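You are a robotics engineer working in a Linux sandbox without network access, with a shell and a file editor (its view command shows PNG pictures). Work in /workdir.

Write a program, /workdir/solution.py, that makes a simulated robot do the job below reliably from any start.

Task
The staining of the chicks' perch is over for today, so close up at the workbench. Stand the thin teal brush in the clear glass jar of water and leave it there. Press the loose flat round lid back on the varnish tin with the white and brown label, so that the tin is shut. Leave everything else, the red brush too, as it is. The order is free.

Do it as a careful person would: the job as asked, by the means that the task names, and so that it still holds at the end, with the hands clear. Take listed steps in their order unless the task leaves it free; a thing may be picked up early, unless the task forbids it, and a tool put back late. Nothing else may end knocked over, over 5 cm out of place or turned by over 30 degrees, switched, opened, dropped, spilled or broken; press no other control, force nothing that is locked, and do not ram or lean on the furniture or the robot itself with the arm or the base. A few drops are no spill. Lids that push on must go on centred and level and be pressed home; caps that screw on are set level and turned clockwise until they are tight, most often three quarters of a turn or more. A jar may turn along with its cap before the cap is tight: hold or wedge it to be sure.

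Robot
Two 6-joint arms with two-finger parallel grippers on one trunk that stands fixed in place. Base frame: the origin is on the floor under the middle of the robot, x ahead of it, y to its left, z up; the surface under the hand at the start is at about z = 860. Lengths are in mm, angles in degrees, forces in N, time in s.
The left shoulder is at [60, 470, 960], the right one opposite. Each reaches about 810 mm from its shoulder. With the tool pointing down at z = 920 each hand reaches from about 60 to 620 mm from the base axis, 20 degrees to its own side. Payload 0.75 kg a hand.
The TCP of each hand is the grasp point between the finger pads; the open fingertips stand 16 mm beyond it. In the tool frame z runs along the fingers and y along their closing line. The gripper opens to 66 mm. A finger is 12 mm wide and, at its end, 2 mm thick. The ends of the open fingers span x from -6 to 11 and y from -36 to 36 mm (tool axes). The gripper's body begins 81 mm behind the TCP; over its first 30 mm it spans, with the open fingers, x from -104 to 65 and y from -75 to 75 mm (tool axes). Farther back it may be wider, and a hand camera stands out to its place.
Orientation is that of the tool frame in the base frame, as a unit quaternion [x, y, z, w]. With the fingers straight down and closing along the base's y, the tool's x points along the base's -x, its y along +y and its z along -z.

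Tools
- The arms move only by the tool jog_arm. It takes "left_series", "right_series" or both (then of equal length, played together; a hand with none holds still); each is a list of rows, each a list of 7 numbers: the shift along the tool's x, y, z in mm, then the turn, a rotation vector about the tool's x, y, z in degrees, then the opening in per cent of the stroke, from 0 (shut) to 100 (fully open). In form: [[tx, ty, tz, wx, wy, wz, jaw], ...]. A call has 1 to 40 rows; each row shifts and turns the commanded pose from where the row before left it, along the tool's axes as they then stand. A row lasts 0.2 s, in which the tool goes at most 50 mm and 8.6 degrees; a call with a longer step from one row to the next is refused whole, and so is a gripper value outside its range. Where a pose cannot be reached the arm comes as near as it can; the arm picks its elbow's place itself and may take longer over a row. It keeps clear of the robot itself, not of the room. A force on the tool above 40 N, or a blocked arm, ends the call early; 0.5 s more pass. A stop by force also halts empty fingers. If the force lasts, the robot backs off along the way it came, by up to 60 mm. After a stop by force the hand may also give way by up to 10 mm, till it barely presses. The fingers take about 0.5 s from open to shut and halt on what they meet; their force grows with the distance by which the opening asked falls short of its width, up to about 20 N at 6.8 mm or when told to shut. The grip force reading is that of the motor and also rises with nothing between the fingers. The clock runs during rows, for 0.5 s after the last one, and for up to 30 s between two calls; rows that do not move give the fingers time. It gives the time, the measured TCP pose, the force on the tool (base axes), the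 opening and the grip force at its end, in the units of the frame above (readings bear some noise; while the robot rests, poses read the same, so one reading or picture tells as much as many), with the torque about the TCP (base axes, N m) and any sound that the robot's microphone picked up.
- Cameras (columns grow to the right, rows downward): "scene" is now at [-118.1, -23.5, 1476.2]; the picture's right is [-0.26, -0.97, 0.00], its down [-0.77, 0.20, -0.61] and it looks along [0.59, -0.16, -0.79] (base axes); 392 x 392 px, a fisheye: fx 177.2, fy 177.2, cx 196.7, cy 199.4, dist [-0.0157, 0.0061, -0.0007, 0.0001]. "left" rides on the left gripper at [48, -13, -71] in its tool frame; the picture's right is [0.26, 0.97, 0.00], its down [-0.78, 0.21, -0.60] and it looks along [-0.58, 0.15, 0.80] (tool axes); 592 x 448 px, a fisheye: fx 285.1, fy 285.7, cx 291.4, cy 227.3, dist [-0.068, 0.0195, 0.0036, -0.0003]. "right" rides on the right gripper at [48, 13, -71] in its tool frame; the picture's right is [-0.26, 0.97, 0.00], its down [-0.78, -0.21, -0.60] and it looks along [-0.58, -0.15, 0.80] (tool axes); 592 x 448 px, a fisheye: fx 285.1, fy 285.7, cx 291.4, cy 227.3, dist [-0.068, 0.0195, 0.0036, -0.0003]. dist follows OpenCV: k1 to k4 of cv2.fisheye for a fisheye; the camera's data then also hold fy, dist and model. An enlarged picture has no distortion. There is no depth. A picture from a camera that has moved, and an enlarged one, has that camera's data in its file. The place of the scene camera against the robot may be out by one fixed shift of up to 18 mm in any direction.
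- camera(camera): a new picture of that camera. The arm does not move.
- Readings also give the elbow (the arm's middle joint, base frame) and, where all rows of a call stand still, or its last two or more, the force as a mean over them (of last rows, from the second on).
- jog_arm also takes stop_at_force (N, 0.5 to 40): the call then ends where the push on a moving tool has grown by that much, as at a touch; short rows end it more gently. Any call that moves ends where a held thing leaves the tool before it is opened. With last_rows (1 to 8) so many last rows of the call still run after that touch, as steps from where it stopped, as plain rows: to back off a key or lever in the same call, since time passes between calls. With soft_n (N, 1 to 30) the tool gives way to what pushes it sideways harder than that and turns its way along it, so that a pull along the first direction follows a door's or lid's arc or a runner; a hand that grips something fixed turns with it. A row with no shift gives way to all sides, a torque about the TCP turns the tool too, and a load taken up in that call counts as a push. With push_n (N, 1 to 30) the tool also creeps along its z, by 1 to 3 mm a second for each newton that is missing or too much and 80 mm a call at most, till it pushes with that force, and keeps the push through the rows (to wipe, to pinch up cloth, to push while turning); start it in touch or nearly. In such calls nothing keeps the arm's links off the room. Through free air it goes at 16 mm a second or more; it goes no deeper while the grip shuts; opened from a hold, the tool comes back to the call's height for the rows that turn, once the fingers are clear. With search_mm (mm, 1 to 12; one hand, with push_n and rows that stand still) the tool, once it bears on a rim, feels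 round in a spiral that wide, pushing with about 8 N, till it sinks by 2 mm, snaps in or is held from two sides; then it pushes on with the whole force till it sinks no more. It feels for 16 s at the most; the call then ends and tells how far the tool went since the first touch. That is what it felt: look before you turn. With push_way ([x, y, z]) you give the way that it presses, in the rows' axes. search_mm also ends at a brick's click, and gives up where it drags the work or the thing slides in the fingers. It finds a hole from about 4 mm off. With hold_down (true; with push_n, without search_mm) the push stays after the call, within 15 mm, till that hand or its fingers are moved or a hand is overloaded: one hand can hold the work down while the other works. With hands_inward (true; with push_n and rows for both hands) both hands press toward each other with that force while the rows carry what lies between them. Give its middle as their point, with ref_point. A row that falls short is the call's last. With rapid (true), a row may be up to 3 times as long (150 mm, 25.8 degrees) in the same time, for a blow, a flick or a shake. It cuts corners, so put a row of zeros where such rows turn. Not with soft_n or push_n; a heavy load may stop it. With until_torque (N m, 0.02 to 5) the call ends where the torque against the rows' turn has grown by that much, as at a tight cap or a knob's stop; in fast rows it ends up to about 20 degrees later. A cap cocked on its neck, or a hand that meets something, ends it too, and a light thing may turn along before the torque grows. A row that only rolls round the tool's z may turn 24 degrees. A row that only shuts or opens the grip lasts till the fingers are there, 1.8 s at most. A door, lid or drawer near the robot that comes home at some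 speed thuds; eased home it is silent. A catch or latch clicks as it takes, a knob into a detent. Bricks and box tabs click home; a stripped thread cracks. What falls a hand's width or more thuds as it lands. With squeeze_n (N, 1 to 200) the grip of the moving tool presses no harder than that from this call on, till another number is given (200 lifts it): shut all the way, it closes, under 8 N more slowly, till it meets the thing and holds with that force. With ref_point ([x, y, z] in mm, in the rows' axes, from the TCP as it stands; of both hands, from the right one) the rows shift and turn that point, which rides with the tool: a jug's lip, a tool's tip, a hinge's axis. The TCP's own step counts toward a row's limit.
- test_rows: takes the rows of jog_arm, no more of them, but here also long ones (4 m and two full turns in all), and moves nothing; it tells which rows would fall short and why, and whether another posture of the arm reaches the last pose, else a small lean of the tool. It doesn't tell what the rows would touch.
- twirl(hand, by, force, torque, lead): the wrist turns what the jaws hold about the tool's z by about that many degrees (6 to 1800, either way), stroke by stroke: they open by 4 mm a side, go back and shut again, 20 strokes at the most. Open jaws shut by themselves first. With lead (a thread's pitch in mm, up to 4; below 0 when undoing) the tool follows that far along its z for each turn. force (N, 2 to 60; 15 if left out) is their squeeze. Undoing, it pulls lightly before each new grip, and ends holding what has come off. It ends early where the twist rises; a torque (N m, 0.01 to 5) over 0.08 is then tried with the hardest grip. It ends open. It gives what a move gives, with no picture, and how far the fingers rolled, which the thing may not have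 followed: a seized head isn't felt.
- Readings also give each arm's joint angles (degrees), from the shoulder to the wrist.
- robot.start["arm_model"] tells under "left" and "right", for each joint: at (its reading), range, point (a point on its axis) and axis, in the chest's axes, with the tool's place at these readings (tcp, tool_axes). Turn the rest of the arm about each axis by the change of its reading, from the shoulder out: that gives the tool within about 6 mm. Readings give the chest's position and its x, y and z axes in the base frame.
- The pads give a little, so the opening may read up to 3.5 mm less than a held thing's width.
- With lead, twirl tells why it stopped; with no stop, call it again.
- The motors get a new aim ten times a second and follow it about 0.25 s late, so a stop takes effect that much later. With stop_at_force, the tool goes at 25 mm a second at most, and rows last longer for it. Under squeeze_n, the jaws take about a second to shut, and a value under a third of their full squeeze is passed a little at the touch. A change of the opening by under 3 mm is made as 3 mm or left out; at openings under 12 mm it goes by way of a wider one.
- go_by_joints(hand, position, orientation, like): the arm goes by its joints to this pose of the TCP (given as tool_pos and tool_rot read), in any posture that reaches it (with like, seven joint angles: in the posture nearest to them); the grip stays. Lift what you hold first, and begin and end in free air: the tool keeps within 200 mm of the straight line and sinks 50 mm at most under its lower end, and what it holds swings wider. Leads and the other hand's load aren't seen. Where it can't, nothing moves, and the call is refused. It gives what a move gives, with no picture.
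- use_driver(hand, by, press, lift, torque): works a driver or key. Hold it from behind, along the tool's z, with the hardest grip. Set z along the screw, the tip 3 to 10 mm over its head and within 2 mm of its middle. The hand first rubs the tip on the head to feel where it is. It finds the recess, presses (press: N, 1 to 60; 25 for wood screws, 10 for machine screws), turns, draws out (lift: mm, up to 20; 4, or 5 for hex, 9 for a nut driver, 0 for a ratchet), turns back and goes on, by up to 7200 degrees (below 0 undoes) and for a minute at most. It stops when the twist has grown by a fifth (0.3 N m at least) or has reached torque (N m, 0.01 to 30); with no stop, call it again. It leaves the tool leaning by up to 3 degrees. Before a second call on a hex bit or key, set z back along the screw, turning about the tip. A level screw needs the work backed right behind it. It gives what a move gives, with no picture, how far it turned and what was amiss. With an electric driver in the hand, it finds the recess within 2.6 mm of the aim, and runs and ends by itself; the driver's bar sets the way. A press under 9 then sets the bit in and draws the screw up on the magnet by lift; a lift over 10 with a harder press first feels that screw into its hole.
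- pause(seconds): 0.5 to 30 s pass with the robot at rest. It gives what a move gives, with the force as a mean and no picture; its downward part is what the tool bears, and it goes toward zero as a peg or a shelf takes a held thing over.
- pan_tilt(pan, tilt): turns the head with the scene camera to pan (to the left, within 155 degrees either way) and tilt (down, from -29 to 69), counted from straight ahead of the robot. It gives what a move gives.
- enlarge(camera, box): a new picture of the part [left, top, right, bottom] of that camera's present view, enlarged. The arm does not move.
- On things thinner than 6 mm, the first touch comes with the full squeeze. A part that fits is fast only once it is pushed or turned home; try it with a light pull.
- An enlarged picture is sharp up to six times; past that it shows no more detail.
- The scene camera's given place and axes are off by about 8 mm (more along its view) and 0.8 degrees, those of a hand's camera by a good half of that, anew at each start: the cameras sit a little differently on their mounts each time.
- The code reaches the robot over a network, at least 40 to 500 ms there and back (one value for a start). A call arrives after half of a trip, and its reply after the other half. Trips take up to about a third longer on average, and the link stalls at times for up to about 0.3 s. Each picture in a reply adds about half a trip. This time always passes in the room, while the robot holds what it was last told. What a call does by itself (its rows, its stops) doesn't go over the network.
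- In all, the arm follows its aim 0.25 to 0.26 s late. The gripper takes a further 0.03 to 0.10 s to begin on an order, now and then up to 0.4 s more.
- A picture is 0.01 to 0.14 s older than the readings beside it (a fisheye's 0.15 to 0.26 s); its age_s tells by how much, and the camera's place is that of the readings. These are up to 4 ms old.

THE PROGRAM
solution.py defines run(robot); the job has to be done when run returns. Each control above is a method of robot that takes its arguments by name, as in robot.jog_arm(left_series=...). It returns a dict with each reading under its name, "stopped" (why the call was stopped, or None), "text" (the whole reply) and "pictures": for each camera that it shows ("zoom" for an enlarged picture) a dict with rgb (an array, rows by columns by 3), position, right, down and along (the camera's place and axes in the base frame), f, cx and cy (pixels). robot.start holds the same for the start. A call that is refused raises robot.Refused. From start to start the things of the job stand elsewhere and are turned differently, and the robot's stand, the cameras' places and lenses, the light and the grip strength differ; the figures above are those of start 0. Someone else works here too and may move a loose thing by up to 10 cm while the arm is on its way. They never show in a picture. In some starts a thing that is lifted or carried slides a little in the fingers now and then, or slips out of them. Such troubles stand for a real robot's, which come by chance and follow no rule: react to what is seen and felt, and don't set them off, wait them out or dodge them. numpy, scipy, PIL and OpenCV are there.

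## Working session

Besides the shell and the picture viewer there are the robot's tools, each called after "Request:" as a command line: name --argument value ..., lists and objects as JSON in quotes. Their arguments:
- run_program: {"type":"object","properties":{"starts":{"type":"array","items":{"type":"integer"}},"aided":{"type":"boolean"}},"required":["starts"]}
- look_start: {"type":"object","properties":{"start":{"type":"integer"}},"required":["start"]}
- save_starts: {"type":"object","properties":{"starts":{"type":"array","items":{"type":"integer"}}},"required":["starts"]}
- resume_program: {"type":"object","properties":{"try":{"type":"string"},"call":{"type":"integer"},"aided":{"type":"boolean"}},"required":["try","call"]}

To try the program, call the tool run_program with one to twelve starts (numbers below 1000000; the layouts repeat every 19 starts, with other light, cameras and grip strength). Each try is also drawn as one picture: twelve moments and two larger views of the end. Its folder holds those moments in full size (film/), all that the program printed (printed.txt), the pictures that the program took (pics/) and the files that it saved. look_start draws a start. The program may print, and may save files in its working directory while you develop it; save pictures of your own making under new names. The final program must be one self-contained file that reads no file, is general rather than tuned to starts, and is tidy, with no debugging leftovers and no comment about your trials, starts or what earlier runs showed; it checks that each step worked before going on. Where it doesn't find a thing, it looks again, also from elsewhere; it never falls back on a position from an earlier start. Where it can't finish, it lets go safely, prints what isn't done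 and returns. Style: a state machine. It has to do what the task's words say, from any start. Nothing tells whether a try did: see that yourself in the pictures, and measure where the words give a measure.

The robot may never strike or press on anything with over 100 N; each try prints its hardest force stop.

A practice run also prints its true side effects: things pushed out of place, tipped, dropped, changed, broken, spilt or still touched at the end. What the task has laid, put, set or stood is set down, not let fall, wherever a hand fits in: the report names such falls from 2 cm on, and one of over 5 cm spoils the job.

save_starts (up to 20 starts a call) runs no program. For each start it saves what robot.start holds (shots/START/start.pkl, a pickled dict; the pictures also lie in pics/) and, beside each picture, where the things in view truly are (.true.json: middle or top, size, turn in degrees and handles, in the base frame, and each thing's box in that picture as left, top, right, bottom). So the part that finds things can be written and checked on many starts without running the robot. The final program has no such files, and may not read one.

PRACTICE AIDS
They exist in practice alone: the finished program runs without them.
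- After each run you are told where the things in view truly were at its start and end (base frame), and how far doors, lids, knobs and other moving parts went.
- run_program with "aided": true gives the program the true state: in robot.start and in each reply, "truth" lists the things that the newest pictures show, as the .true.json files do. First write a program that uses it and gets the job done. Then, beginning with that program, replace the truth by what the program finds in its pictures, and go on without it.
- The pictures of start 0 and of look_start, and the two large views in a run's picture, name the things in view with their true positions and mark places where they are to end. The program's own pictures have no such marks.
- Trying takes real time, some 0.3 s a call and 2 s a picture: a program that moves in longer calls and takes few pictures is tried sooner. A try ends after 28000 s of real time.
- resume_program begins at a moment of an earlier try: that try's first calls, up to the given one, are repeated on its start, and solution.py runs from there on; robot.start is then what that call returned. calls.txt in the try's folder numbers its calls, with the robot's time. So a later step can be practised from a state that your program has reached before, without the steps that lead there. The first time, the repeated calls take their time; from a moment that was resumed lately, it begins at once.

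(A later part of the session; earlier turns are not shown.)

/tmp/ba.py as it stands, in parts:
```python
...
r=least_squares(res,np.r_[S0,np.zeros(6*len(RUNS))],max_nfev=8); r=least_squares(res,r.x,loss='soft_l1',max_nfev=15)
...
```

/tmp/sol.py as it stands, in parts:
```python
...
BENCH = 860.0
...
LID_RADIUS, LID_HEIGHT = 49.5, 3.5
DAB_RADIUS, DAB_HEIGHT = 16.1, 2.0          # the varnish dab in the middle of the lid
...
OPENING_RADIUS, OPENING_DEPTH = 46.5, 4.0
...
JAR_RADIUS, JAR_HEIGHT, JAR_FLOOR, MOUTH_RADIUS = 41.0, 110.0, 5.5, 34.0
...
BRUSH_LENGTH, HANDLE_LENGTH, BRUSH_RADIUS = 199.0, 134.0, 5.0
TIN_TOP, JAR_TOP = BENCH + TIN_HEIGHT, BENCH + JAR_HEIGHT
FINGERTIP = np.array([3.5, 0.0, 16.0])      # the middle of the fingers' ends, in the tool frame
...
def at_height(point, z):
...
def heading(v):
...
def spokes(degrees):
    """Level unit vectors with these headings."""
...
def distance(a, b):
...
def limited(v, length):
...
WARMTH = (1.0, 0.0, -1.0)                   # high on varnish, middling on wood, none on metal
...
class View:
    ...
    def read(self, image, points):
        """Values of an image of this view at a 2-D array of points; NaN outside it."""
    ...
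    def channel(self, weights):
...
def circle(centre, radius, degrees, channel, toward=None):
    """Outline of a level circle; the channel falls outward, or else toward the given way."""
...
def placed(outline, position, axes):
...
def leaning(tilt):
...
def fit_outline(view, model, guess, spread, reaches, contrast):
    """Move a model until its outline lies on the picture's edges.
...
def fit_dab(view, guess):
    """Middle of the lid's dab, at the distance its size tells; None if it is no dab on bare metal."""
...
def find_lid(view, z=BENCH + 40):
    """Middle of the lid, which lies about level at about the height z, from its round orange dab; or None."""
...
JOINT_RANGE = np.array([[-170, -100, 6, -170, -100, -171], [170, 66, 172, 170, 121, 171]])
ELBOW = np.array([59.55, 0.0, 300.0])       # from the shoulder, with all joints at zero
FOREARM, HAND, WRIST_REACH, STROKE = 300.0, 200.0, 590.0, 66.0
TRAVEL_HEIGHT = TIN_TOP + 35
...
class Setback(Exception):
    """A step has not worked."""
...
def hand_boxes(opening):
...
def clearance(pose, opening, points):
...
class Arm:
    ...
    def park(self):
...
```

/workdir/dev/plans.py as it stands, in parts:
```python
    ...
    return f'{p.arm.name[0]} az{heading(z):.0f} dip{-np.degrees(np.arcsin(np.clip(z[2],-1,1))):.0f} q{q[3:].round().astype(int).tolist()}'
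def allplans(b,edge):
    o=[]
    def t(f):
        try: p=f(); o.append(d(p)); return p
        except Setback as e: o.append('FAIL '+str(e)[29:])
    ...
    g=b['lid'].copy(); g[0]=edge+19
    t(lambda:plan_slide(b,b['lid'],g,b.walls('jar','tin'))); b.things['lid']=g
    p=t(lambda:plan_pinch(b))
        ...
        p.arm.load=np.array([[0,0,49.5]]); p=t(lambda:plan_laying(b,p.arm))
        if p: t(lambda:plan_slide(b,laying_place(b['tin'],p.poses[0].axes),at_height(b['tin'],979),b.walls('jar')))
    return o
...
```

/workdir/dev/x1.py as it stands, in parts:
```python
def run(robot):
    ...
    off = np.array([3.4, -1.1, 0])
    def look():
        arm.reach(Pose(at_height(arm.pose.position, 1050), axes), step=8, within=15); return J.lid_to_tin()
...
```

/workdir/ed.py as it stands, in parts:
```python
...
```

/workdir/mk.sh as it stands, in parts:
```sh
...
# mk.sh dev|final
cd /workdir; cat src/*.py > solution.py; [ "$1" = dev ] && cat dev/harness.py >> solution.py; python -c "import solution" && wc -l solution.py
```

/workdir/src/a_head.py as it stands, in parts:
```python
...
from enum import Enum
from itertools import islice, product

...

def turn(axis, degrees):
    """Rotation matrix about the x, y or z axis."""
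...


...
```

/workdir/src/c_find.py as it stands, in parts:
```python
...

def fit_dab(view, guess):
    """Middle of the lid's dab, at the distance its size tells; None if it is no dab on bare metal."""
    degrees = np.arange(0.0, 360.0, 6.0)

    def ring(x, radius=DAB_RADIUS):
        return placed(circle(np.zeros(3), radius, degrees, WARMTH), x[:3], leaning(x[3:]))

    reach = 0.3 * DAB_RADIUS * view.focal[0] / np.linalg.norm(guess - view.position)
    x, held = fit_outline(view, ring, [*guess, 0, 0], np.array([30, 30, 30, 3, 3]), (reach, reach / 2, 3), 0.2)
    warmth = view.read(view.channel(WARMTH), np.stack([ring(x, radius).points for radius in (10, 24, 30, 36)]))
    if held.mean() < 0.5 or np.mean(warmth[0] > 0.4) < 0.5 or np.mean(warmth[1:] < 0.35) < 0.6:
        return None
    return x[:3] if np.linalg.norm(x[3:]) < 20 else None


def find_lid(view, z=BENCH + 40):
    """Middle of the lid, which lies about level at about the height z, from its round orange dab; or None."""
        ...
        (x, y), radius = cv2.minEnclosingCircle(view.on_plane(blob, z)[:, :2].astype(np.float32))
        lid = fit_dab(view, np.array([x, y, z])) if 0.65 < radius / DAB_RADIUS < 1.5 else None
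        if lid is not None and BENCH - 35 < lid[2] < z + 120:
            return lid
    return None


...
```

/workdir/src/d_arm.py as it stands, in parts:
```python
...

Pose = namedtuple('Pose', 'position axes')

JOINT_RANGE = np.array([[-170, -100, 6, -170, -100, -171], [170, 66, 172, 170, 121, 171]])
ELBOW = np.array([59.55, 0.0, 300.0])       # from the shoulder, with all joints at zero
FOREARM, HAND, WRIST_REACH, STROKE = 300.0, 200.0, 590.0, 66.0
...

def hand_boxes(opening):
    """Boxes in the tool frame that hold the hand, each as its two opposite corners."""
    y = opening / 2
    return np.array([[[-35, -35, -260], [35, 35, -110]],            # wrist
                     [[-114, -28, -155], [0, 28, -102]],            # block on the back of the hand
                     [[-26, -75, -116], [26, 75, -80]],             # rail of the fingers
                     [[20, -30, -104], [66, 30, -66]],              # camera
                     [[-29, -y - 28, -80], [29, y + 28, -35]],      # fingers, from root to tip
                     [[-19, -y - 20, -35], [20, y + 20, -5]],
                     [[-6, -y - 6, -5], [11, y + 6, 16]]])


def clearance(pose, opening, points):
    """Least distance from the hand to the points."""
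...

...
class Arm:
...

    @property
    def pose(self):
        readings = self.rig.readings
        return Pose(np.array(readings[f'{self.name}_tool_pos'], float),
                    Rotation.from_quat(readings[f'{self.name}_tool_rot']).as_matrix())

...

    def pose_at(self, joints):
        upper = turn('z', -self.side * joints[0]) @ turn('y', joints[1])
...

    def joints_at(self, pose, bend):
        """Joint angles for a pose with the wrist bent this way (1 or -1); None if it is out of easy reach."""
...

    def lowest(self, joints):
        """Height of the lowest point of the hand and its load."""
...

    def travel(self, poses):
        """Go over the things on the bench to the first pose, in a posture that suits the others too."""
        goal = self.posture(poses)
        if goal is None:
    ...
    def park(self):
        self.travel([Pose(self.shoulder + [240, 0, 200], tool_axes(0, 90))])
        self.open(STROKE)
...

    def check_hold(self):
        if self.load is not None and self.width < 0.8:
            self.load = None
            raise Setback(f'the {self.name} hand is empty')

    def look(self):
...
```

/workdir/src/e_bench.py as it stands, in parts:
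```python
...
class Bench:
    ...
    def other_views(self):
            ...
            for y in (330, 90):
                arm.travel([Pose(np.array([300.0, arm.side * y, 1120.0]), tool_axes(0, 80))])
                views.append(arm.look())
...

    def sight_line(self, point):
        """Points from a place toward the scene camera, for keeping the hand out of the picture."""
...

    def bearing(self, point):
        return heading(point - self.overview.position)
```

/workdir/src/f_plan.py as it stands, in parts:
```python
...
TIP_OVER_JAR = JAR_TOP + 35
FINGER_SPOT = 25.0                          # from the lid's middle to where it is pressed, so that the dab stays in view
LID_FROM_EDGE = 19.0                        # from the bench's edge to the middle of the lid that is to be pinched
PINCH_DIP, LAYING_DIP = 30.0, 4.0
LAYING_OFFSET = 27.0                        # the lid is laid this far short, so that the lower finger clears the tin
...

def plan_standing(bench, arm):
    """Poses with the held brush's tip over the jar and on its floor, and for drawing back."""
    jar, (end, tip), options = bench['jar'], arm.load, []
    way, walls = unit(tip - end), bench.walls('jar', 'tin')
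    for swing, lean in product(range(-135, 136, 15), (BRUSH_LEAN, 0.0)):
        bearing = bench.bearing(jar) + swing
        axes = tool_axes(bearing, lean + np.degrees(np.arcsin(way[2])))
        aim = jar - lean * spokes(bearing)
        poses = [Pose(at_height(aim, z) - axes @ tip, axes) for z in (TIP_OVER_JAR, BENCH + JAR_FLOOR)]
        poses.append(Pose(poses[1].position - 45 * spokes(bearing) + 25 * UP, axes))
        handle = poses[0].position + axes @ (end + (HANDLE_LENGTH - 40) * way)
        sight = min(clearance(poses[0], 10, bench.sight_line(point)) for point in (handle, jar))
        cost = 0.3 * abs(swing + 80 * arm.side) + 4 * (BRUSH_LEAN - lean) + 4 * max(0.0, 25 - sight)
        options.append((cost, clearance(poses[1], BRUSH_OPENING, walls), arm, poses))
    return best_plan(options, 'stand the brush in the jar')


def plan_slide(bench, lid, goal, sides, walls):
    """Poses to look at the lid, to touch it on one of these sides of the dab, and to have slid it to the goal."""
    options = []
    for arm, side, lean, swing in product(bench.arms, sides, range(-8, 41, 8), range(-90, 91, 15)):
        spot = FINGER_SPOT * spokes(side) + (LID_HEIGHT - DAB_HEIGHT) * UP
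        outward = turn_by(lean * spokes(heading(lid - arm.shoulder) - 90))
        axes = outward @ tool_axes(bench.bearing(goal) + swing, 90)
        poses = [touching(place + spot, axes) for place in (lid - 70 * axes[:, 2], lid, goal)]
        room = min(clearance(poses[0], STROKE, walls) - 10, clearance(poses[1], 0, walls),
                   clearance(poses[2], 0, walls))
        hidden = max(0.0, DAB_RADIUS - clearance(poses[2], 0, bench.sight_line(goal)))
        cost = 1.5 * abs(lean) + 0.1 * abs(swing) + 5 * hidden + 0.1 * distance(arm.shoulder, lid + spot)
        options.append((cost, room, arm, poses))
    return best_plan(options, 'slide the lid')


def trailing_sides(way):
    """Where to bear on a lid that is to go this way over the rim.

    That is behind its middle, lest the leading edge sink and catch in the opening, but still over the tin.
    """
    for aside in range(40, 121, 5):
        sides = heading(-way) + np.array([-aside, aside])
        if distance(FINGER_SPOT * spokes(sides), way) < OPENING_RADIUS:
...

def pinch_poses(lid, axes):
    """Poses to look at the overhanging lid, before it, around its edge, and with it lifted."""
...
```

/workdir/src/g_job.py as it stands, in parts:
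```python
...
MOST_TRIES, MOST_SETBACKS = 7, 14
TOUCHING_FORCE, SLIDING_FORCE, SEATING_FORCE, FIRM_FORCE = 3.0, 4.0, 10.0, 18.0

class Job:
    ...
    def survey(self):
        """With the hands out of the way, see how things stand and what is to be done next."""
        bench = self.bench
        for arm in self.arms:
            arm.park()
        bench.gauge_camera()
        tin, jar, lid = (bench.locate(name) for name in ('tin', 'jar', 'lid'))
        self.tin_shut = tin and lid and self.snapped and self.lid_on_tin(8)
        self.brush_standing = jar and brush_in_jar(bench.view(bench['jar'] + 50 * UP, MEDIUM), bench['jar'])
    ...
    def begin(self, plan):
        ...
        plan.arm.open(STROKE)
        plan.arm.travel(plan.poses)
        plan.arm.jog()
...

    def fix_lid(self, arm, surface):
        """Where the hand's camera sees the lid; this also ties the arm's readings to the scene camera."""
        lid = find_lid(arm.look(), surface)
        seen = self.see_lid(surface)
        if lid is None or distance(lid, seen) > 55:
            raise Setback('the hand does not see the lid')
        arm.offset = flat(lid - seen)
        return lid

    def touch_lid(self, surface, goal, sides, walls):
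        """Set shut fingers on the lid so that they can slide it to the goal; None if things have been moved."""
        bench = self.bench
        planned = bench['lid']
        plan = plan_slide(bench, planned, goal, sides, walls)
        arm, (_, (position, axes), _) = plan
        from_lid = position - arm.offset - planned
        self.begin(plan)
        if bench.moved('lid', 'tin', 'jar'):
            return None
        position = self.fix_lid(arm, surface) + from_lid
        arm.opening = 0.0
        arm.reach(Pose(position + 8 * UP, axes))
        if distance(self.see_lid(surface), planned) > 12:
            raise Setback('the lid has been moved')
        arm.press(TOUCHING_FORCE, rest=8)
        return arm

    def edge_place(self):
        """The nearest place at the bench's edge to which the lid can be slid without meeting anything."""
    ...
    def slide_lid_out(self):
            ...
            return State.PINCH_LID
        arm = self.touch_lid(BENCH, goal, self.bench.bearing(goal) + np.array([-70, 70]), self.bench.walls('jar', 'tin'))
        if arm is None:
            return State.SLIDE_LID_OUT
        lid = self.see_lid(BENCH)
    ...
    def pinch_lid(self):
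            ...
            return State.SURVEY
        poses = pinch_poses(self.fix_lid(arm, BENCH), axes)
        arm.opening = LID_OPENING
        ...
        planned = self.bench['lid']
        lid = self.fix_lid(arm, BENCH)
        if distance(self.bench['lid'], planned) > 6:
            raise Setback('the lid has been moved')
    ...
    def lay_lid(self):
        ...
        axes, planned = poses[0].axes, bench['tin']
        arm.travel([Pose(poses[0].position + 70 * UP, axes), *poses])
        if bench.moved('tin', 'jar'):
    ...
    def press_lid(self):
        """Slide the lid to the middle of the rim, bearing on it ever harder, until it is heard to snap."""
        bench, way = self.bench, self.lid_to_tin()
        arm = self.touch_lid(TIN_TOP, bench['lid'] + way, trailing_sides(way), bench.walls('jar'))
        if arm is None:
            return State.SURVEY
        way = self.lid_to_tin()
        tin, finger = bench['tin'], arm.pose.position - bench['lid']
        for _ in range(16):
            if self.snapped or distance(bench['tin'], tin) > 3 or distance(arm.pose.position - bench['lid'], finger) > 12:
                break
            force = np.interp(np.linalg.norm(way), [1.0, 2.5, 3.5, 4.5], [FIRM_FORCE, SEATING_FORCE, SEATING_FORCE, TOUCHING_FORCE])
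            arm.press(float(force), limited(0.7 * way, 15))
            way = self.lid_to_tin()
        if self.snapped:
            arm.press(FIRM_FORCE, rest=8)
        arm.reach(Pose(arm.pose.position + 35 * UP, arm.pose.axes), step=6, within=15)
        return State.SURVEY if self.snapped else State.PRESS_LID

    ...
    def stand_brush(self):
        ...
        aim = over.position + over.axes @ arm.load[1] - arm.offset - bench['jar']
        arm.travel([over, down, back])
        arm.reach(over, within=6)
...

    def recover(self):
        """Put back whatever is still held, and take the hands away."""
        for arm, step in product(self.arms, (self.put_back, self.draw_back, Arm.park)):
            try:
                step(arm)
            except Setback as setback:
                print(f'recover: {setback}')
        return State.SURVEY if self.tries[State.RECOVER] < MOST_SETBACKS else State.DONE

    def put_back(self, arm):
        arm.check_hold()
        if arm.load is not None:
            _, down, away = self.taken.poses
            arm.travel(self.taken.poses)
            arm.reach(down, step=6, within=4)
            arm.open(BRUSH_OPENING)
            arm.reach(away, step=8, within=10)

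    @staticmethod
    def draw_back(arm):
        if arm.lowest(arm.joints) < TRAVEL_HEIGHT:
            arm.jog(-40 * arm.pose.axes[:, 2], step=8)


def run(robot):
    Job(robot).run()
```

Request:
run_program --starts '[0,2]' --aided true

```text
start 0: the program ran to its end; ended at 230 s after 131 calls; force stops 0; side effects: none; picture: runs/023_start0/film.png
truly, at the start (base frame, mm): teal brush middle [302.0, 244.0, 865.0], turned -90.0 degrees; water jar middle [415.0, 93.0, 915.0], turned 65.0 degrees; wood varnish tin middle [408.0, -257.0, 918.0], turned 91.0 degrees; lid middle [290.0, -140.0, 862.0], turned -90.0 degrees; short perch rail middle [535.0, 360.0, 879.0], turned -89.0 degrees; stain cup middle [560.0, -70.0, 896.0], turned -90.0 degrees; open stain tin middle [550.0, -440.0, 918.0], turned -90.0 degrees; right bench drawer middle [416.0, -190.0, 730.0], slid to 0.0 (shut 0.0, open 330.0)
truly, at the end (base frame, mm): teal brush middle [302.0, 244.0, 865.0], turned -90.0 degrees; water jar middle [415.0, 93.0, 915.0], turned 65.0 degrees; wood varnish tin middle [408.0, -257.0, 918.0], turned 91.0 degrees; lid middle [248.0, -107.0, 862.0], turned -89.0 degrees; right bench drawer middle [416.0, -190.0, 730.0], slid to 0.0 (shut 0.0, open 330.0); stain cup middle [560.0, -70.0, 896.0], turned -90.0 degrees; short perch rail middle [535.0, 360.0, 879.0], turned -89.0 degrees; middle bench drawer middle [416.0, 270.0, 730.0], slid to 0.0 (shut 0.0, open 330.0); stirring stick middle [655.0, -255.0, 862.0], turned 0.0 degrees
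truly, parts that move: right bench drawer slides from 0 (shut) to 330 (open) mm: 0 at the start, 0 to 0 on the way, 0 at the end; middle bench drawer slides from 0 (shut) to 330 (open) mm: 0 at the start, 0 to 0 on the way, 0 at the end
0,0: 5/14 18/19 6/7 z-0.2 | -4,0: 1/15 14/20 0/8 z-1.0 | -8,0: 10/14 4/23 1/8 z-1.6 | -16,0: 2/16 1/10 1/9 z-2.4 | 4,0: 16/16 19/20 7/8 z0.2 | 8,0: 14/15 6/8 7/7 z0.5 | 16,0: 2/16 2/9 8/9 z1.3 | 24,0: 3/18 3/19 1/10 z2.5 | 0,8: 17/18 7/9 6/7 z0.4 | 0,16: 1/13 18/19 4/5 z0.5 | 0,-8: 7/19 17/17 6/7 z-1.0 | 0,-16: 1/13 0/8 0/8 z-2.2 | 8,12: 17/19 9/10 7/8 z0.9 | -8,12: 1/13 3/19 1/5 z-0.9

start 2: the program ran to its end; ended at 239 s after 131 calls; force stops 0; side effects: none; picture: runs/023_start2/film.png
truly, at the start (base frame, mm): teal brush middle [256.0, 140.0, 865.0], turned 125.0 degrees; water jar middle [414.0, 111.0, 915.0], turned -163.0 degrees; wood varnish tin middle [457.0, -210.0, 918.0], turned -73.0 degrees; lid middle [290.0, -140.0, 862.0], turned -90.0 degrees; stain cup middle [560.0, -70.0, 896.0], turned -90.0 degrees
truly, at the end (base frame, mm): teal brush middle [256.0, 140.0, 865.0], turned 125.0 degrees; water jar middle [414.0, 111.0, 915.0], turned -163.0 degrees; wood varnish tin middle [457.0, -210.0, 918.0], turned -73.0 degrees; lid middle [245.0, -105.0, 862.0], turned -89.0 degrees; right bench drawer middle [416.0, -190.0, 730.0], slid to 0.0 (shut 0.0, open 330.0); stain cup middle [560.0, -70.0, 896.0], turned -90.0 degrees; middle bench drawer middle [416.0, 270.0, 730.0], slid to 0.0 (shut 0.0, open 330.0); stirring stick middle [655.0, -255.0, 862.0], turned 0.0 degrees
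truly, parts that move: right bench drawer slides from 0 (shut) to 330 (open) mm: 0 at the start, 0 to 0 on the way, 0 at the end; middle bench drawer slides from 0 (shut) to 330 (open) mm: 0 at the start, 0 to 0 on the way, 0 at the end
0,0: 14/13 19/20 6/7 z1.2 | -4,0: 14/14 20/20 5/6 z1.2 | -8,0: 12/13 5/6 0/7 z1.4 | -16,0: 1/16 4/19 1/6 z1.8 | 4,0: 15/15 6/7 7/7 z1.2 | 8,0: 15/15 21/20 8/8 z0.9 | 16,0: 3/17 2/11 1/9 z0.5 | 24,0: 2/18 1/11 1/10 z0.2 | 0,8: 14/14 8/8 6/6 z1.1 | 0,16: 1/11 19/19 1/5 z1.2 | 0,-8: 14/13 7/7 7/7 z2.0 | 0,-16: 1/13 7/7 7/7 z2.1 | 8,12: 17/18 9/9 7/8 z0.5 | -8,12: 2/13 17/20 1/5 z1.0
```

```bash
cd /workdir && cat > dev/x2.py <<'EOF'

def run(robot):
    J = Job(_Spy(robot)); _J.append(J); b = J.bench; arm = J.arms[1]
    J.rig.call('pause', seconds=0.5); arm.opening = 0.; arm.jog(50 * UP)
    def lid(): return np.array(_T['lid'][:3], float)
    def tin(): return np.array(_T['tin'][:3], float)
    out = []
    for n, (ly, lx) in enumerate([(4,0),(-8,0),(-16,0),(16,0),(24,0),(36,0),(0,16),(0,28),(0,-16),(0,-28),(20,20)]):
        axes = tool_axes(31, 90 - ly) @ turn('x', lx)
        p = touching(lid() + [3, 4, 1.5], axes)
        arm.reach(Pose(p.position + 25 * UP, axes), within=5); arm.reach(Pose(p.position + 8 * UP, axes), within=3); arm.press(4, rest=8); r = []
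        for side in (12, -12):
            w = flat(tin() + [-10, side, 0] - lid()); d = unit(w)
            l0, p0 = lid() - tin(), arm.pose.position; arm.press(4, w + 3 * d); r.append('%.0f/%.0f' % ((lid() - tin() - l0) @ d, (arm.pose.position - p0) @ d))
        arm.jog(40 * UP); out.append(f'{ly},{lx}: {" ".join(r)} {_T["tin"][:2]}')
    _b.print(' | '.join(out), J.snapped)
EOF
./mk.sh dev; cat dev/x2.py >> solution.py
```

```text
1258 solution.py
```

Request:
resume_program --try "017_start0" --call 106 --aided true

```text
start 0: the program ran to its end; ended at 246 s after 86 calls; force stops 0; side effects: none; picture: runs/024_start0/film.png
truly, at the start (base frame, mm): teal brush middle [302.0, 244.0, 865.0], turned -90.0 degrees; water jar middle [415.0, 93.0, 915.0], turned 65.0 degrees; wood varnish tin middle [408.0, -257.0, 918.0], turned 91.0 degrees; lid middle [290.0, -140.0, 862.0], turned -90.0 degrees; short perch rail middle [535.0, 360.0, 879.0], turned -89.0 degrees; stain cup middle [560.0, -70.0, 896.0], turned -90.0 degrees; open stain tin middle [550.0, -440.0, 918.0], turned -90.0 degrees; right bench drawer middle [416.0, -190.0, 730.0], slid to 0.0 (shut 0.0, open 330.0)
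truly, at the end (base frame, mm): teal brush middle [302.0, 244.0, 865.0], turned -90.0 degrees; water jar middle [415.0, 93.0, 915.0], turned 65.0 degrees; wood varnish tin middle [409.0, -256.0, 918.0], turned 91.0 degrees; lid middle [398.0, -258.0, 979.0], turned -80.0 degrees; open stain tin middle [550.0, -440.0, 918.0], turned -90.0 degrees; stain cup middle [560.0, -70.0, 896.0], turned -90.0 degrees; right bench drawer middle [416.0, -190.0, 730.0], slid to 0.0 (shut 0.0, open 330.0); stirring stick middle [655.0, -255.0, 862.0], turned 0.0 degrees; short perch rail middle [535.0, 360.0, 879.0], turned -89.0 degrees
truly, parts that move: right bench drawer slides from 0 (shut) to 330 (open) mm: 0 at the start, 0 to 0 on the way, 0 at the end
4,0: 6/6 8/8 [408, -257] | -8,0: 3/13 0/1 [408, -257] | -16,0: 1/9 1/2 [408, -257] | 16,0: 2/11 1/1 [408, -257] | 24,0: 1/14 0/3 [408, -257] | 36,0: 0/11 0/1 [408, -257] | 0,16: 3/8 1/1 [408, -257] | 0,28: 1/8 0/2 [408, -257] | 0,-16: 1/14 2/3 [408, -257] | 0,-28: 1/14 -1/0 [408, -257] | 20,20: 0/10 0/1 [409, -256] False
```

```bash
cd /workdir
cat > dev/tilt.py <<'EOF'
import sys,re; sys.path.insert(0,'dev')
from lib import *
for run in sys.argv[1:]:
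  for f in sorted(glob.glob(f'runs/{run}/p*_right.pkl')):
    d=loadpic(f); v=d['v']
    if 'fix_lid' not in d['who']: continue
    l=find_lid(v,d['T']['lid'][2])
    if l is None: continue
    deg=np.arange(0,360,2.)
    def ring(x): return placed(circle(np.zeros(3), DAB_RADIUS, deg, WARMTH), x[:3], leaning(x[3:]))
    x,h=fit_outline(v,ring,[*l,0,0],np.array([30,30,30,8,8]),(6,3,2),0.2)
    n=leaning(x[3:])[:,2]; r=unit(flat(l-[60,-470,0])); t=np.cross(UP,r)
    print(run,f[-14:-10],'cam z',v.axes[2,2].round(2),'held',h.mean().round(2),'normal rad/tan deg',np.degrees([n@r,n@t]), 'z',l[2].round(1))
EOF
python dev/tilt.py 018_start0 018_start2 018_start3 018_start1 015_start0
```

```text
018_start0 p027 cam z -0.88 held 1.0 normal rad/tan deg [-3.6  0.6] z 861.5
018_start0 p048 cam z -0.88 held 1.0 normal rad/tan deg [-2.7  0.4] z 860.9
018_start0 p069 cam z -0.88 held 1.0 normal rad/tan deg [-3.8  0.9] z 860.9
018_start0 p097 cam z -0.76 held 1.0 normal rad/tan deg [-1.8  1.4] z 865.5
018_start0 p118 cam z -0.53 held 1.0 normal rad/tan deg [-0.5 -1.6] z 860.2
018_start0 p122 cam z -0.53 held 0.99 normal rad/tan deg [-0.7 -1.2] z 858.5
018_start0 p156 cam z -0.8 held 1.0 normal rad/tan deg [-2.   2.3] z 981.1
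018_start2 p028 cam z -0.88 held 1.0 normal rad/tan deg [ 0.2 -0.5] z 863.2
018_start2 p050 cam z -0.53 held 1.0 normal rad/tan deg [ 1.3 -0.4] z 857.3
018_start2 p054 cam z -0.53 held 1.0 normal rad/tan deg [1.1 0. ] z 858.0
018_start2 p089 cam z -0.81 held 1.0 normal rad/tan deg [ 0.5 -0.7] z 978.8
018_start3 p027 cam z -0.88 held 1.0 normal rad/tan deg [-2.9  0.4] z 862.3
018_start3 p049 cam z -0.53 held 1.0 normal rad/tan deg [2.5 1.5] z 868.9
018_start3 p053 cam z -0.53 held 1.0 normal rad/tan deg [2.4 1.8] z 868.8
018_start3 p084 cam z -0.8 held 1.0 normal rad/tan deg [-1.4  2.5] z 981.8
018_start1 p026 cam z -0.71 held 1.0 normal rad/tan deg [0.8 0.1] z 863.6
018_start1 p048 cam z -0.53 held 1.0 normal rad/tan deg [0.8 0.2] z 864.6
018_start1 p052 cam z -0.54 held 0.84 normal rad/tan deg [0.7 0.5] z 864.6
018_start1 p088 cam z -0.83 held 1.0 normal rad/tan deg [0.9 0.4] z 982.3
015_start0 p030 cam z -0.81 held 1.0 normal rad/tan deg [-2.   1.2] z 864.5
015_start0 p052 cam z -0.53 held 1.0 normal rad/tan deg [-0.5 -1.6] z 860.4
015_start0 p056 cam z -0.53 held 1.0 normal rad/tan deg [-0.7 -1.2] z 858.7
015_start0 p087 cam z -0.8 held 1.0 normal rad/tan deg [-2.3  1.5] z 981.3
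015_start0 p167 cam z -0.8 held 1.0 normal rad/tan deg [-2.1  1.8] z 980.6
015_start0 p215 cam z -0.8 held 1.0 normal rad/tan deg [-2.4  1.3] z 980.5
015_start0 p265 cam z -0.8 held 1.0 normal rad/tan deg [-2.2  1.8] z 980.3
015_start0 p314 cam z -0.81 held 1.0 normal rad/tan deg [-2.2  1.6] z 980.7
015_start0 p363 cam z -0.78 held 1.0 normal rad/tan deg [-2.   1.3] z 981.7
```

```bash
cd /workdir && python - <<'EOF'
from ed import *
between('d','def hand_boxes','def clearance','''def hand_boxes(opening):
    """Boxes in the tool frame that hold the hand, each as its two opposite corners."""
    body = [[[-35, -35, -260], [35, 35, -110]],         # wrist
            [[-114, -28, -155], [0, 28, -102]],         # block on the back of the hand
            [[-26, -75, -116], [26, 75, -80]],          # rail of the fingers
            [[20, -30, -104], [66, 30, -66]]]           # camera
    finger = np.array([[[-29, 0, -80], [29, 28, -35]],
                       [[-19, 0, -35], [20, 20, -5]],
                       [[-6, 0, -5], [11, 6, 16]]]) + [0, opening / 2, 0]
    return np.concatenate([body, finger, np.sort(finger * [1, -1, 1], axis=1)])


''')
between('d','    def joints_at','    def lowest','''    def joints_at(self, pose):
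        """Joint angles for a pose, with the wrist always bent the same way; None if it is out of easy reach."""
        wrist = pose.position - HAND * pose.axes[:, 2] - self.shoulder
        span, upper = np.linalg.norm(wrist), np.linalg.norm(ELBOW)
        if span > WRIST_REACH or np.linalg.norm(flat(wrist)) < 130:
            return None
        rise, shoulder, elbow, crank = np.degrees(np.arccos([
            wrist[2] / span, (upper ** 2 + span ** 2 - FOREARM ** 2) / (2 * upper * span),
            (span ** 2 - upper ** 2 - FOREARM ** 2) / (2 * upper * FOREARM), ELBOW[2] / upper]))
        hand = (turn('z', heading(wrist)) @ turn('y', rise - shoulder + elbow)).T @ pose.axes
        joints = np.array([-self.side * heading(wrist), rise - shoulder - crank, elbow + crank,
                           -self.side * heading(hand[:, 2]), np.degrees(np.arccos(np.clip(hand[2, 2], -1, 1))),
                           -self.side * heading(hand[2] * [-1, 1, 0])])
        return joints if np.all(JOINT_RANGE[0] < joints) and np.all(joints < JOINT_RANGE[1]) else None

    def posture(self, poses):
        """Joint angles at the first pose, if the arm can go on from there through the others; else None."""
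        path = [self.joints_at(pose) for pose in poses]
        smooth = all(joints is not None for joints in path) and np.abs(np.diff(path, axis=0)).max(initial=0) < 60
        return path[0] if smooth else None

''')
sub('d','[[-170, -100, 6, -170, -100, -171]','[[-170, -100, 6, -170, 18, -171]')
sub('d','"""Go over the things on the bench to the first pose, in a posture that suits the others too."""','"""Go over the things on the bench to a pose."""')
sub('d','def travel(self, poses):','def travel(self, pose):')
sub('d','goal = self.posture(poses)','goal = self.joints_at(pose)')
sub('d','self.travel([Pose(self.shoulder + [240, 0, 200], tool_axes(0, 90))])','self.travel(Pose(self.shoulder + [240, 0, 200], tool_axes(0, 90)))')
sub('e','arm.travel([Pose(np.array([300.0, arm.side * y, 1120.0]), tool_axes(0, 80))])','arm.travel(Pose(np.array([300.0, arm.side * y, 1120.0]), tool_axes(0, 80)))')
sub('g','plan.arm.travel(plan.poses)','plan.arm.travel(plan.poses[0])')
sub('g','arm.travel([Pose(poses[0].position + 70 * UP, axes), *poses])','arm.travel(Pose(poses[0].position + 70 * UP, axes))')
sub('g','arm.travel([over, down, back])','arm.travel(over)')
sub('g','''            _, down, away = self.taken.poses
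            arm.travel(self.taken.poses)''','''            over, down, away = self.taken.poses
            arm.travel(over)''')

between('c','def fit_dab','def find_lid','''def fit_dab(view, guess):
    """Pose of the lid's dab, at the distance its size tells; None if it is no dab on bare metal."""
    degrees = np.arange(0.0, 360.0, 4.0)

    def ring(x, radius=DAB_RADIUS):
        return placed(circle(np.zeros(3), radius, degrees, WARMTH), x[:3], leaning(x[3:]))

    reach = 0.3 * DAB_RADIUS * view.focal[0] / np.linalg.norm(guess - view.position)
    x, held = fit_outline(view, ring, [*guess, 0, 0], np.array([30, 30, 30, 3, 3]), (reach, reach / 2, 3), 0.2)
    warmth = view.read(view.channel(WARMTH), np.stack([ring(x, radius).points for radius in (10, 24, 30, 36)]))
    if held.mean() < 0.5 or np.mean(warmth[0] > 0.4) < 0.5 or np.mean(warmth[1:] < 0.35) < 0.6:
        return None
    return Pose(x[:3], leaning(x[3:])) if np.linalg.norm(x[3:]) < 20 else None


''')
sub('c','''        lid = fit_dab(view, np.array([x, y, z])) if 0.65 < radius / DAB_RADIUS < 1.5 else None
        if lid is not None and BENCH - 35 < lid[2] < z + 120:
            return lid
''','''        dab = fit_dab(view, np.array([x, y, z])) if 0.65 < radius / DAB_RADIUS < 1.5 else None
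        if dab is not None and BENCH - 35 < dab.position[2] < z + 120:
            return dab.position
''')
sub('d',"Pose = namedtuple('Pose', 'position axes')\n\n","")
sub('a',"def turn(axis, degrees):","Pose = namedtuple('Pose', 'position axes')\n\n\ndef turn(axis, degrees):")

between('f','def plan_standing','def pinch_poses','''def plan_standing(bench, arm):
    """Poses with the held brush's tip over the jar and on its floor, and for drawing back."""
    jar, (end, tip), options = bench['jar'], arm.load, []
    way, walls = unit(tip - end), bench.walls('jar', 'tin')
    for swing, lean, short in product(range(-135, 136, 15), (BRUSH_LEAN, 0.0, -BRUSH_LEAN), (8.0, 16.0)):
        bearing = bench.bearing(jar) + swing
        axes = tool_axes(bearing, lean + np.degrees(np.arcsin(way[2])))
        aim = jar - short * spokes(bearing)
        poses = [Pose(at_height(aim, z) - axes @ tip, axes) for z in (TIP_OVER_JAR, BENCH + JAR_FLOOR)]
        poses.append(Pose(poses[1].position - 45 * spokes(bearing) + 25 * UP, axes))
        handle = poses[0].position + axes @ (end + (HANDLE_LENGTH - 40) * way)
        hidden = max(bench.hidden(point, 25, poses[0], 10) for point in (handle, jar))
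        cost = 0.3 * abs(swing + 80 * arm.side) + 3 * (BRUSH_LEAN - lean + short) + 4 * hidden
        options.append((cost, clearance(poses[1], BRUSH_OPENING, walls), arm, poses))
    return best_plan(options, 'stand the brush in the jar')


def plan_slide(bench, goal):
    """Poses to look at the lid, to touch it beyond the dab, and to have slid it to the goal.

    The shut fingers stand upright, for only then do their pads reach the lid.
    """
    lid, walls, options = bench['lid'], bench.walls('jar', 'tin'), []
    for side, swing in product((-80, -60, -30, 30, 60, 80), range(-180, 180, 10)):
        spot = FINGER_SPOT * spokes(side) + (LID_HEIGHT - DAB_HEIGHT) * UP
        axes = tool_axes(bench.bearing(goal) + swing, SLIDING_DIP)
        poses = [touching(place + spot, axes) for place in (lid + 70 * UP, lid, goal)]
        room = min(clearance(poses[0], STROKE, walls) - 10, *(clearance(pose, 0, walls) for pose in poses[1:]))
        cost = 0.1 * abs(swing) + 3 * sum(bench.hidden(place, DAB_RADIUS, pose, 0)
                                          for place, pose in zip((lid, goal), poses[1:]))
        options += [(cost + 0.1 * distance(arm.shoulder, lid + spot), room, arm, poses) for arm in bench.arms]
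    return best_plan(options, 'slide the lid')


def plan_seating(bench):
    """Poses to look at the lid on the tin, to touch it, and to have slid it to the middle.

    The open hand leans, so that the upper finger's pad bears on the lid and the lower finger hangs beside the
    tin. The pad stays over the tin, but behind the lid's middle, lest the leading edge catch in the opening.
    """
    lid, walls, options = bench['lid'], bench.walls('jar', 'tin'), []
    goal = at_height(bench['tin'], lid[2])
    walls = walls[walls[:, 2] < TIN_TOP - 5]
    spots = [spot for spot in SEATING_SPOT * spokes(np.arange(0.0, 360.0, 15.0))
             if distance(lid + spot, goal) < OPENING_RADIUS]
    spots.sort(key=lambda spot: spot @ (goal - lid))
    for spot, bearing, dip, roll in product(spots[:10], range(-105, 106, 15), (50, 60), (-90, 90)):
        axes = tool_axes(bearing, dip, roll)
        pad = axes @ FINGERTIP + STROKE / 2 * axes[:, 1] * np.sign(axes[2, 1]) - (LID_HEIGHT - DAB_HEIGHT) * UP
        poses = [Pose(place + spot - pad, axes) for place in (lid + 25 * UP - 50 * axes[:, 2], lid, goal)]
        hidden = max(bench.hidden(goal, DAB_RADIUS, poses[2], STROKE), bench.hidden(bench['tin'], 30, poses[2], STROKE))
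        cost = 5 * hidden + 3 * max(0.0, spot @ unit(goal - lid) + 12) + (60 - dip)
        room = clearance(poses[2], STROKE, walls)
        for arm in bench.arms:
            outward = goal - arm.shoulder
            stretch = 0.1 * np.linalg.norm(outward) + 0.2 * abs(bearing - heading(outward)) + 0.1 * roll * arm.side
            options.append((cost + stretch, room, arm, poses))
    return best_plan(options, 'seat the lid')


''')
sub('f',"FINGER_SPOT = 25.0                          # from the lid's middle to where it is pressed, so that the dab stays in view","FINGER_SPOT, SEATING_SPOT = 28.0, 20.0      # from the lid's middle to the finger, on the bench and on the tin")
sub('f',"PINCH_DIP, LAYING_DIP = 30.0, 4.0","SLIDING_DIP, PINCH_DIP, LAYING_DIP = 87.0, 30.0, 4.0")
between('e','    def sight_line','    def bearing','''    def hidden(self, point, radius, pose, opening):
        """How far a hand in this pose reaches into the scene camera's view of a ball about the point."""
        sight = point + np.outer(np.arange(0.0, 300.0, 6.0), unit(self.overview.position - point))
        return max(0.0, radius - clearance(pose, opening, sight))

''')
between('g','    def fix_lid','    def edge_place','''    def fix_lid(self, arm, surface):
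        """The lid's pose as the hand's camera sees it; this also ties the arm's readings to the scene camera."""
        view = arm.look()
        lid, seen = find_lid(view, surface), self.see_lid(surface)
        dab = None if lid is None else fit_dab(view, lid)
        if dab is None or distance(dab.position, seen) > 55:
            raise Setback('the hand does not see the lid')
        arm.offset = flat(dab.position - seen)
        return dab

    def touch_lid(self, plan, surface, opening):
        """Set the fingers on the lid as planned; False if things have been moved meanwhile."""
        arm, (_, (position, axes), _) = plan
        planned = self.bench['lid']
        from_lid = position - arm.offset - planned
        self.begin(plan)
        if self.bench.moved('lid', 'tin', 'jar'):
            return False
        lid, level = self.fix_lid(arm, surface)
        arm.opening = opening
        arm.reach(Pose(lid + level @ from_lid + 8 * UP, level @ axes))
        if distance(self.see_lid(surface), planned) > 12:
            raise Setback('the lid has been moved')
        arm.press(TOUCHING_FORCE, rest=8)
        return True

''')
sub('g','''        arm = self.touch_lid(BENCH, goal, self.bench.bearing(goal) + np.array([-70, 70]), self.bench.walls('jar', 'tin'))
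        if arm is None:
''','''        arm, _ = plan = plan_slide(self.bench, goal)
        if not self.touch_lid(plan, BENCH, 0.0):
''')
sub('g','''        bench, way = self.bench, self.lid_to_tin()
        arm = self.touch_lid(TIN_TOP, bench['lid'] + way, trailing_sides(way), bench.walls('jar'))
        if arm is None:
''','''        bench = self.bench
        self.lid_to_tin()
        self.rig.heard = ''
        arm, _ = plan = plan_seating(bench)
        if not self.touch_lid(plan, TIN_TOP, STROKE):
''')
sub('g','''            force = np.interp(np.linalg.norm(way), [1.0, 2.5, 3.5, 4.5], [FIRM_FORCE, SEATING_FORCE, SEATING_FORCE, TOUCHING_FORCE])
            arm.press(float(force), limited(0.7 * way, 15))
            way = self.lid_to_tin()
        if self.snapped:
            arm.press(FIRM_FORCE, rest=8)
        arm.reach(Pose(arm.pose.position + 35 * UP, arm.pose.axes), step=6, within=15)
''','''            arm.press(next(forces) if np.linalg.norm(way) < 4 else TOUCHING_FORCE, limited(0.7 * way, 15))
            way = self.lid_to_tin()
        arm.jog(-50 * arm.pose.axes[:, 2], step=6)
''')
sub('g','''        for _ in range(16):
''','''        forces = cycle(SEATING_FORCES)
        for _ in range(20):
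''')
sub('g','TOUCHING_FORCE, SLIDING_FORCE, SEATING_FORCE, FIRM_FORCE = 3.0, 4.0, 10.0, 18.0','TOUCHING_FORCE, SLIDING_FORCE, SEATING_FORCES = 3.0, 4.0, (8.0, 8.0, 12.0, 3.0, 8.0, 17.0, 3.0)')
sub('a','import islice','import cycle, islice')
sub('g','poses = pinch_poses(self.fix_lid(arm, BENCH), axes)','poses = pinch_poses(self.fix_lid(arm, BENCH).position, axes)')
sub('g','        lid = self.fix_lid(arm, BENCH)\n','        lid = self.fix_lid(arm, BENCH).position\n')
sub('g','self.snapped and self.lid_on_tin(8)','self.snapped and self.lid_on_tin(12) and np.linalg.norm(self.lid_to_tin()) < 2.5')
between('g','    def recover','def run(robot)','''    def recover(self):
        """Put back whatever is still held, and take the hands away."""
        for arm in self.arms:
            try:
                self.let_go(arm)
                arm.park()
            except Setback as setback:
                print(f'recover: {setback}')
        if self.tries[State.RECOVER] >= MOST_SETBACKS:
            return State.DONE
        return State.RECOVER if any(arm.holding for arm in self.arms) else State.SURVEY

    def let_go(self, arm):
        if arm.holding and arm.load is not None:
            over, down, away = self.taken.poses
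            arm.travel(over)
            arm.reach(down, step=6, within=4)
            arm.open(BRUSH_OPENING)
            arm.reach(away, step=8, within=10)
        arm.open(BRUSH_OPENING if arm.holding else arm.opening)
        if arm.lowest(arm.joints) < TRAVEL_HEIGHT:
            arm.jog(-40 * arm.pose.axes[:, 2], step=8)


''')
between('d','    def check_hold','    def look','''    def check_hold(self):
        if self.load is not None and not self.holding:
            raise Setback(f'the {self.name} hand is empty')

''')
sub('d','''    def pose_at(self''','''    @property
    def holding(self):
        return self.opening == 0 and self.width > 0.8

    def pose_at(self''')
sub('g','''        arm.opening = 0.0
        arm.jog(rest=4)
''','''        arm.jog(4 * UP)
        arm.opening = 0.0
        arm.jog(rest=4)
''')
sub('dev/plans.py',"plan_slide(b,b['lid'],g,b.walls('jar','tin'))","plan_slide(b,g)")
sub('dev/plans.py',"if p: t(lambda:plan_slide(b,laying_place(b['tin'],p.poses[0].axes),at_height(b['tin'],979),b.walls('jar')))","if p: b.things['lid']=laying_place(b['tin'],p.poses[0].axes)-3*UP; t(lambda:plan_seating(b))")
sub('dev/plans.py',"def allplans","""import sol
_bp=sol.best_plan; CR=[0]
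def bp(options,purpose):
    p=_bp(options,purpose); CR[0]=[o for o in options if o[2] is p.arm and np.allclose(o[3][0].axes, p.poses[0].axes) and np.allclose(o[3][0].position, p.poses[0].position)][0][:2]; return p
sol.best_plan=bp
def allplans""")
sub('dev/plans.py',"o.append(d(p)); return p","o.append(d(p).replace(', ',',')+' c%.0f/%.0f'%CR[0]); return p")
EOF
./mk.sh dev; time python dev/plans.py | cut -d'|' -f2,3,5,6
```

```text
1275 solution.py
 l az-80 dip8 q[88,49,-97] c27/30 | r az8 dip87 q[-2,68,46] c54/21 | r az10 dip4 q[-115,65,-127] c4/308 | r az60 dip60 q[25,63,34] c45/24
 l az-65 dip-2 q[105,59,-114] c27/19 | r az-147 dip87 q[1,82,-155] c66/22 | r az40 dip4 q[-139,44,-120] c4/210 | r az90 dip60 q[23,69,38] c67/24
 l az-93 dip-2 q[98,70,-107] c32/19 | r az18 dip87 q[-2,68,35] c51/17 | r az20 dip4 q[-140,52,-115] c0/287 | r az75 dip60 q[28,69,20] c53/25
 l az-79 dip8 q[88,49,-97] c27/30 | r az-55 dip87 q[-3,80,113] c55/10 | r az20 dip4 q[-125,58,-123] c4/229 | r az75 dip60 q[26,64,31] c54/25
 l az-88 dip8 q[85,51,-91] c27/30 | r az-162 dip87 q[2,74,-147] c55/13 | r az20 dip4 q[-132,55,-119] c0/188 | r az75 dip60 q[28,67,23] c51/25
 l az-74 dip8 q[90,49,-99] c27/30 | r az25 dip87 q[-2,71,31] c52/61 | r az20 dip4 q[-141,50,-115] c4/285 | r az75 dip60 q[27,69,25] c59/25
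 l az-101 dip-2 q[98,67,-105] c32/19 | r az15 dip87 q[-2,71,43] c59/18 | r az20 dip4 q[-128,57,-121] c1/183 | r az75 dip60 q[27,66,26] c52/25
 l az-72 dip8 q[86,35,-90] c26/30 | r az20 dip87 q[-1,70,27] c48/22 | r az20 dip4 q[-154,48,-107] c3/249 | r az75 dip60 q[29,73,15] c53/25
 l az-76 dip8 q[90,47,-99] c27/30 | r az-147 dip87 q[1,82,-155] c66/22 | r az40 dip4 q[-152,43,-110] c1/135 | r az90 dip60 q[26,72,31] c64/24
 l az-61 dip-2 q[113,42,-118] c26/19 | r az44 dip87 q[-1,85,12] c64/30 | r az30 dip4 q[-155,47,-106] c4/292 | r az75 dip60 q[26,66,29] c57/25
 l az-91 dip8 q[82,53,-87] c27/30 | r az11 dip87 q[-2,66,38] c40/16 | r az20 dip4 q[-152,48,-108] c3/206 | r az75 dip60 q[29,72,14] c51/25
 l az-89 dip8 q[86,48,-93] c31/30 | r az18 dip87 q[-2,68,35] c51/33 | r az20 dip4 q[-146,49,-112] c1/164 | r az75 dip60 q[28,70,20] c56/25
 l az-62 dip8 q[92,33,-98] c26/30 | r az27 dip87 q[-1,74,24] c52/44 | r az20 dip4 q[-146,48,-113] c3/280 | r az75 dip60 q[28,70,23] c60/25
 l az-89 dip8 q[84,52,-90] c27/30 | r az11 dip87 q[-2,66,38] c40/9 | r az20 dip4 q[-134,54,-119] c3/215 | r az75 dip60 q[29,70,18] c47/25
 l az-54 dip8 q[95,28,-100] c26/30 | r az15 dip87 q[-2,71,43] c59/19 | r az20 dip4 q[-128,57,-121] c1/356 | r az75 dip60 q[27,66,26] c51/25
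 l az-78 dip-2 q[104,56,-111] c28/19 | r az20 dip87 q[-1,70,27] c50/9 | r az30 dip4 q[-152,47,-109] c4/247 | r az75 dip60 q[26,65,31] c57/25
 l az-91 dip8 q[83,52,-89] c27/30 | r az18 dip87 q[-2,68,35] c51/54 | r az20 dip4 q[-153,48,-108] c1/182 | r az75 dip60 q[29,72,17] c56/25
 l az-93 dip-2 q[98,70,-107] c32/19 | r az11 dip87 q[-2,66,38] c40/61 | r az20 dip4 q[-165,46,-100] c2/321 | r az75 dip60 q[29,75,14] c56/25
 l az-59 dip8 q[95,29,-100] c27/30 | r az25 dip87 q[-2,71,31] c52/9 | r az30 dip4 q[-138,51,-117] c1/243 | r az75 dip60 q[23,61,39] c57/25
real	0m19.337s
user	0m19.466s
sys	0m0.060s
```

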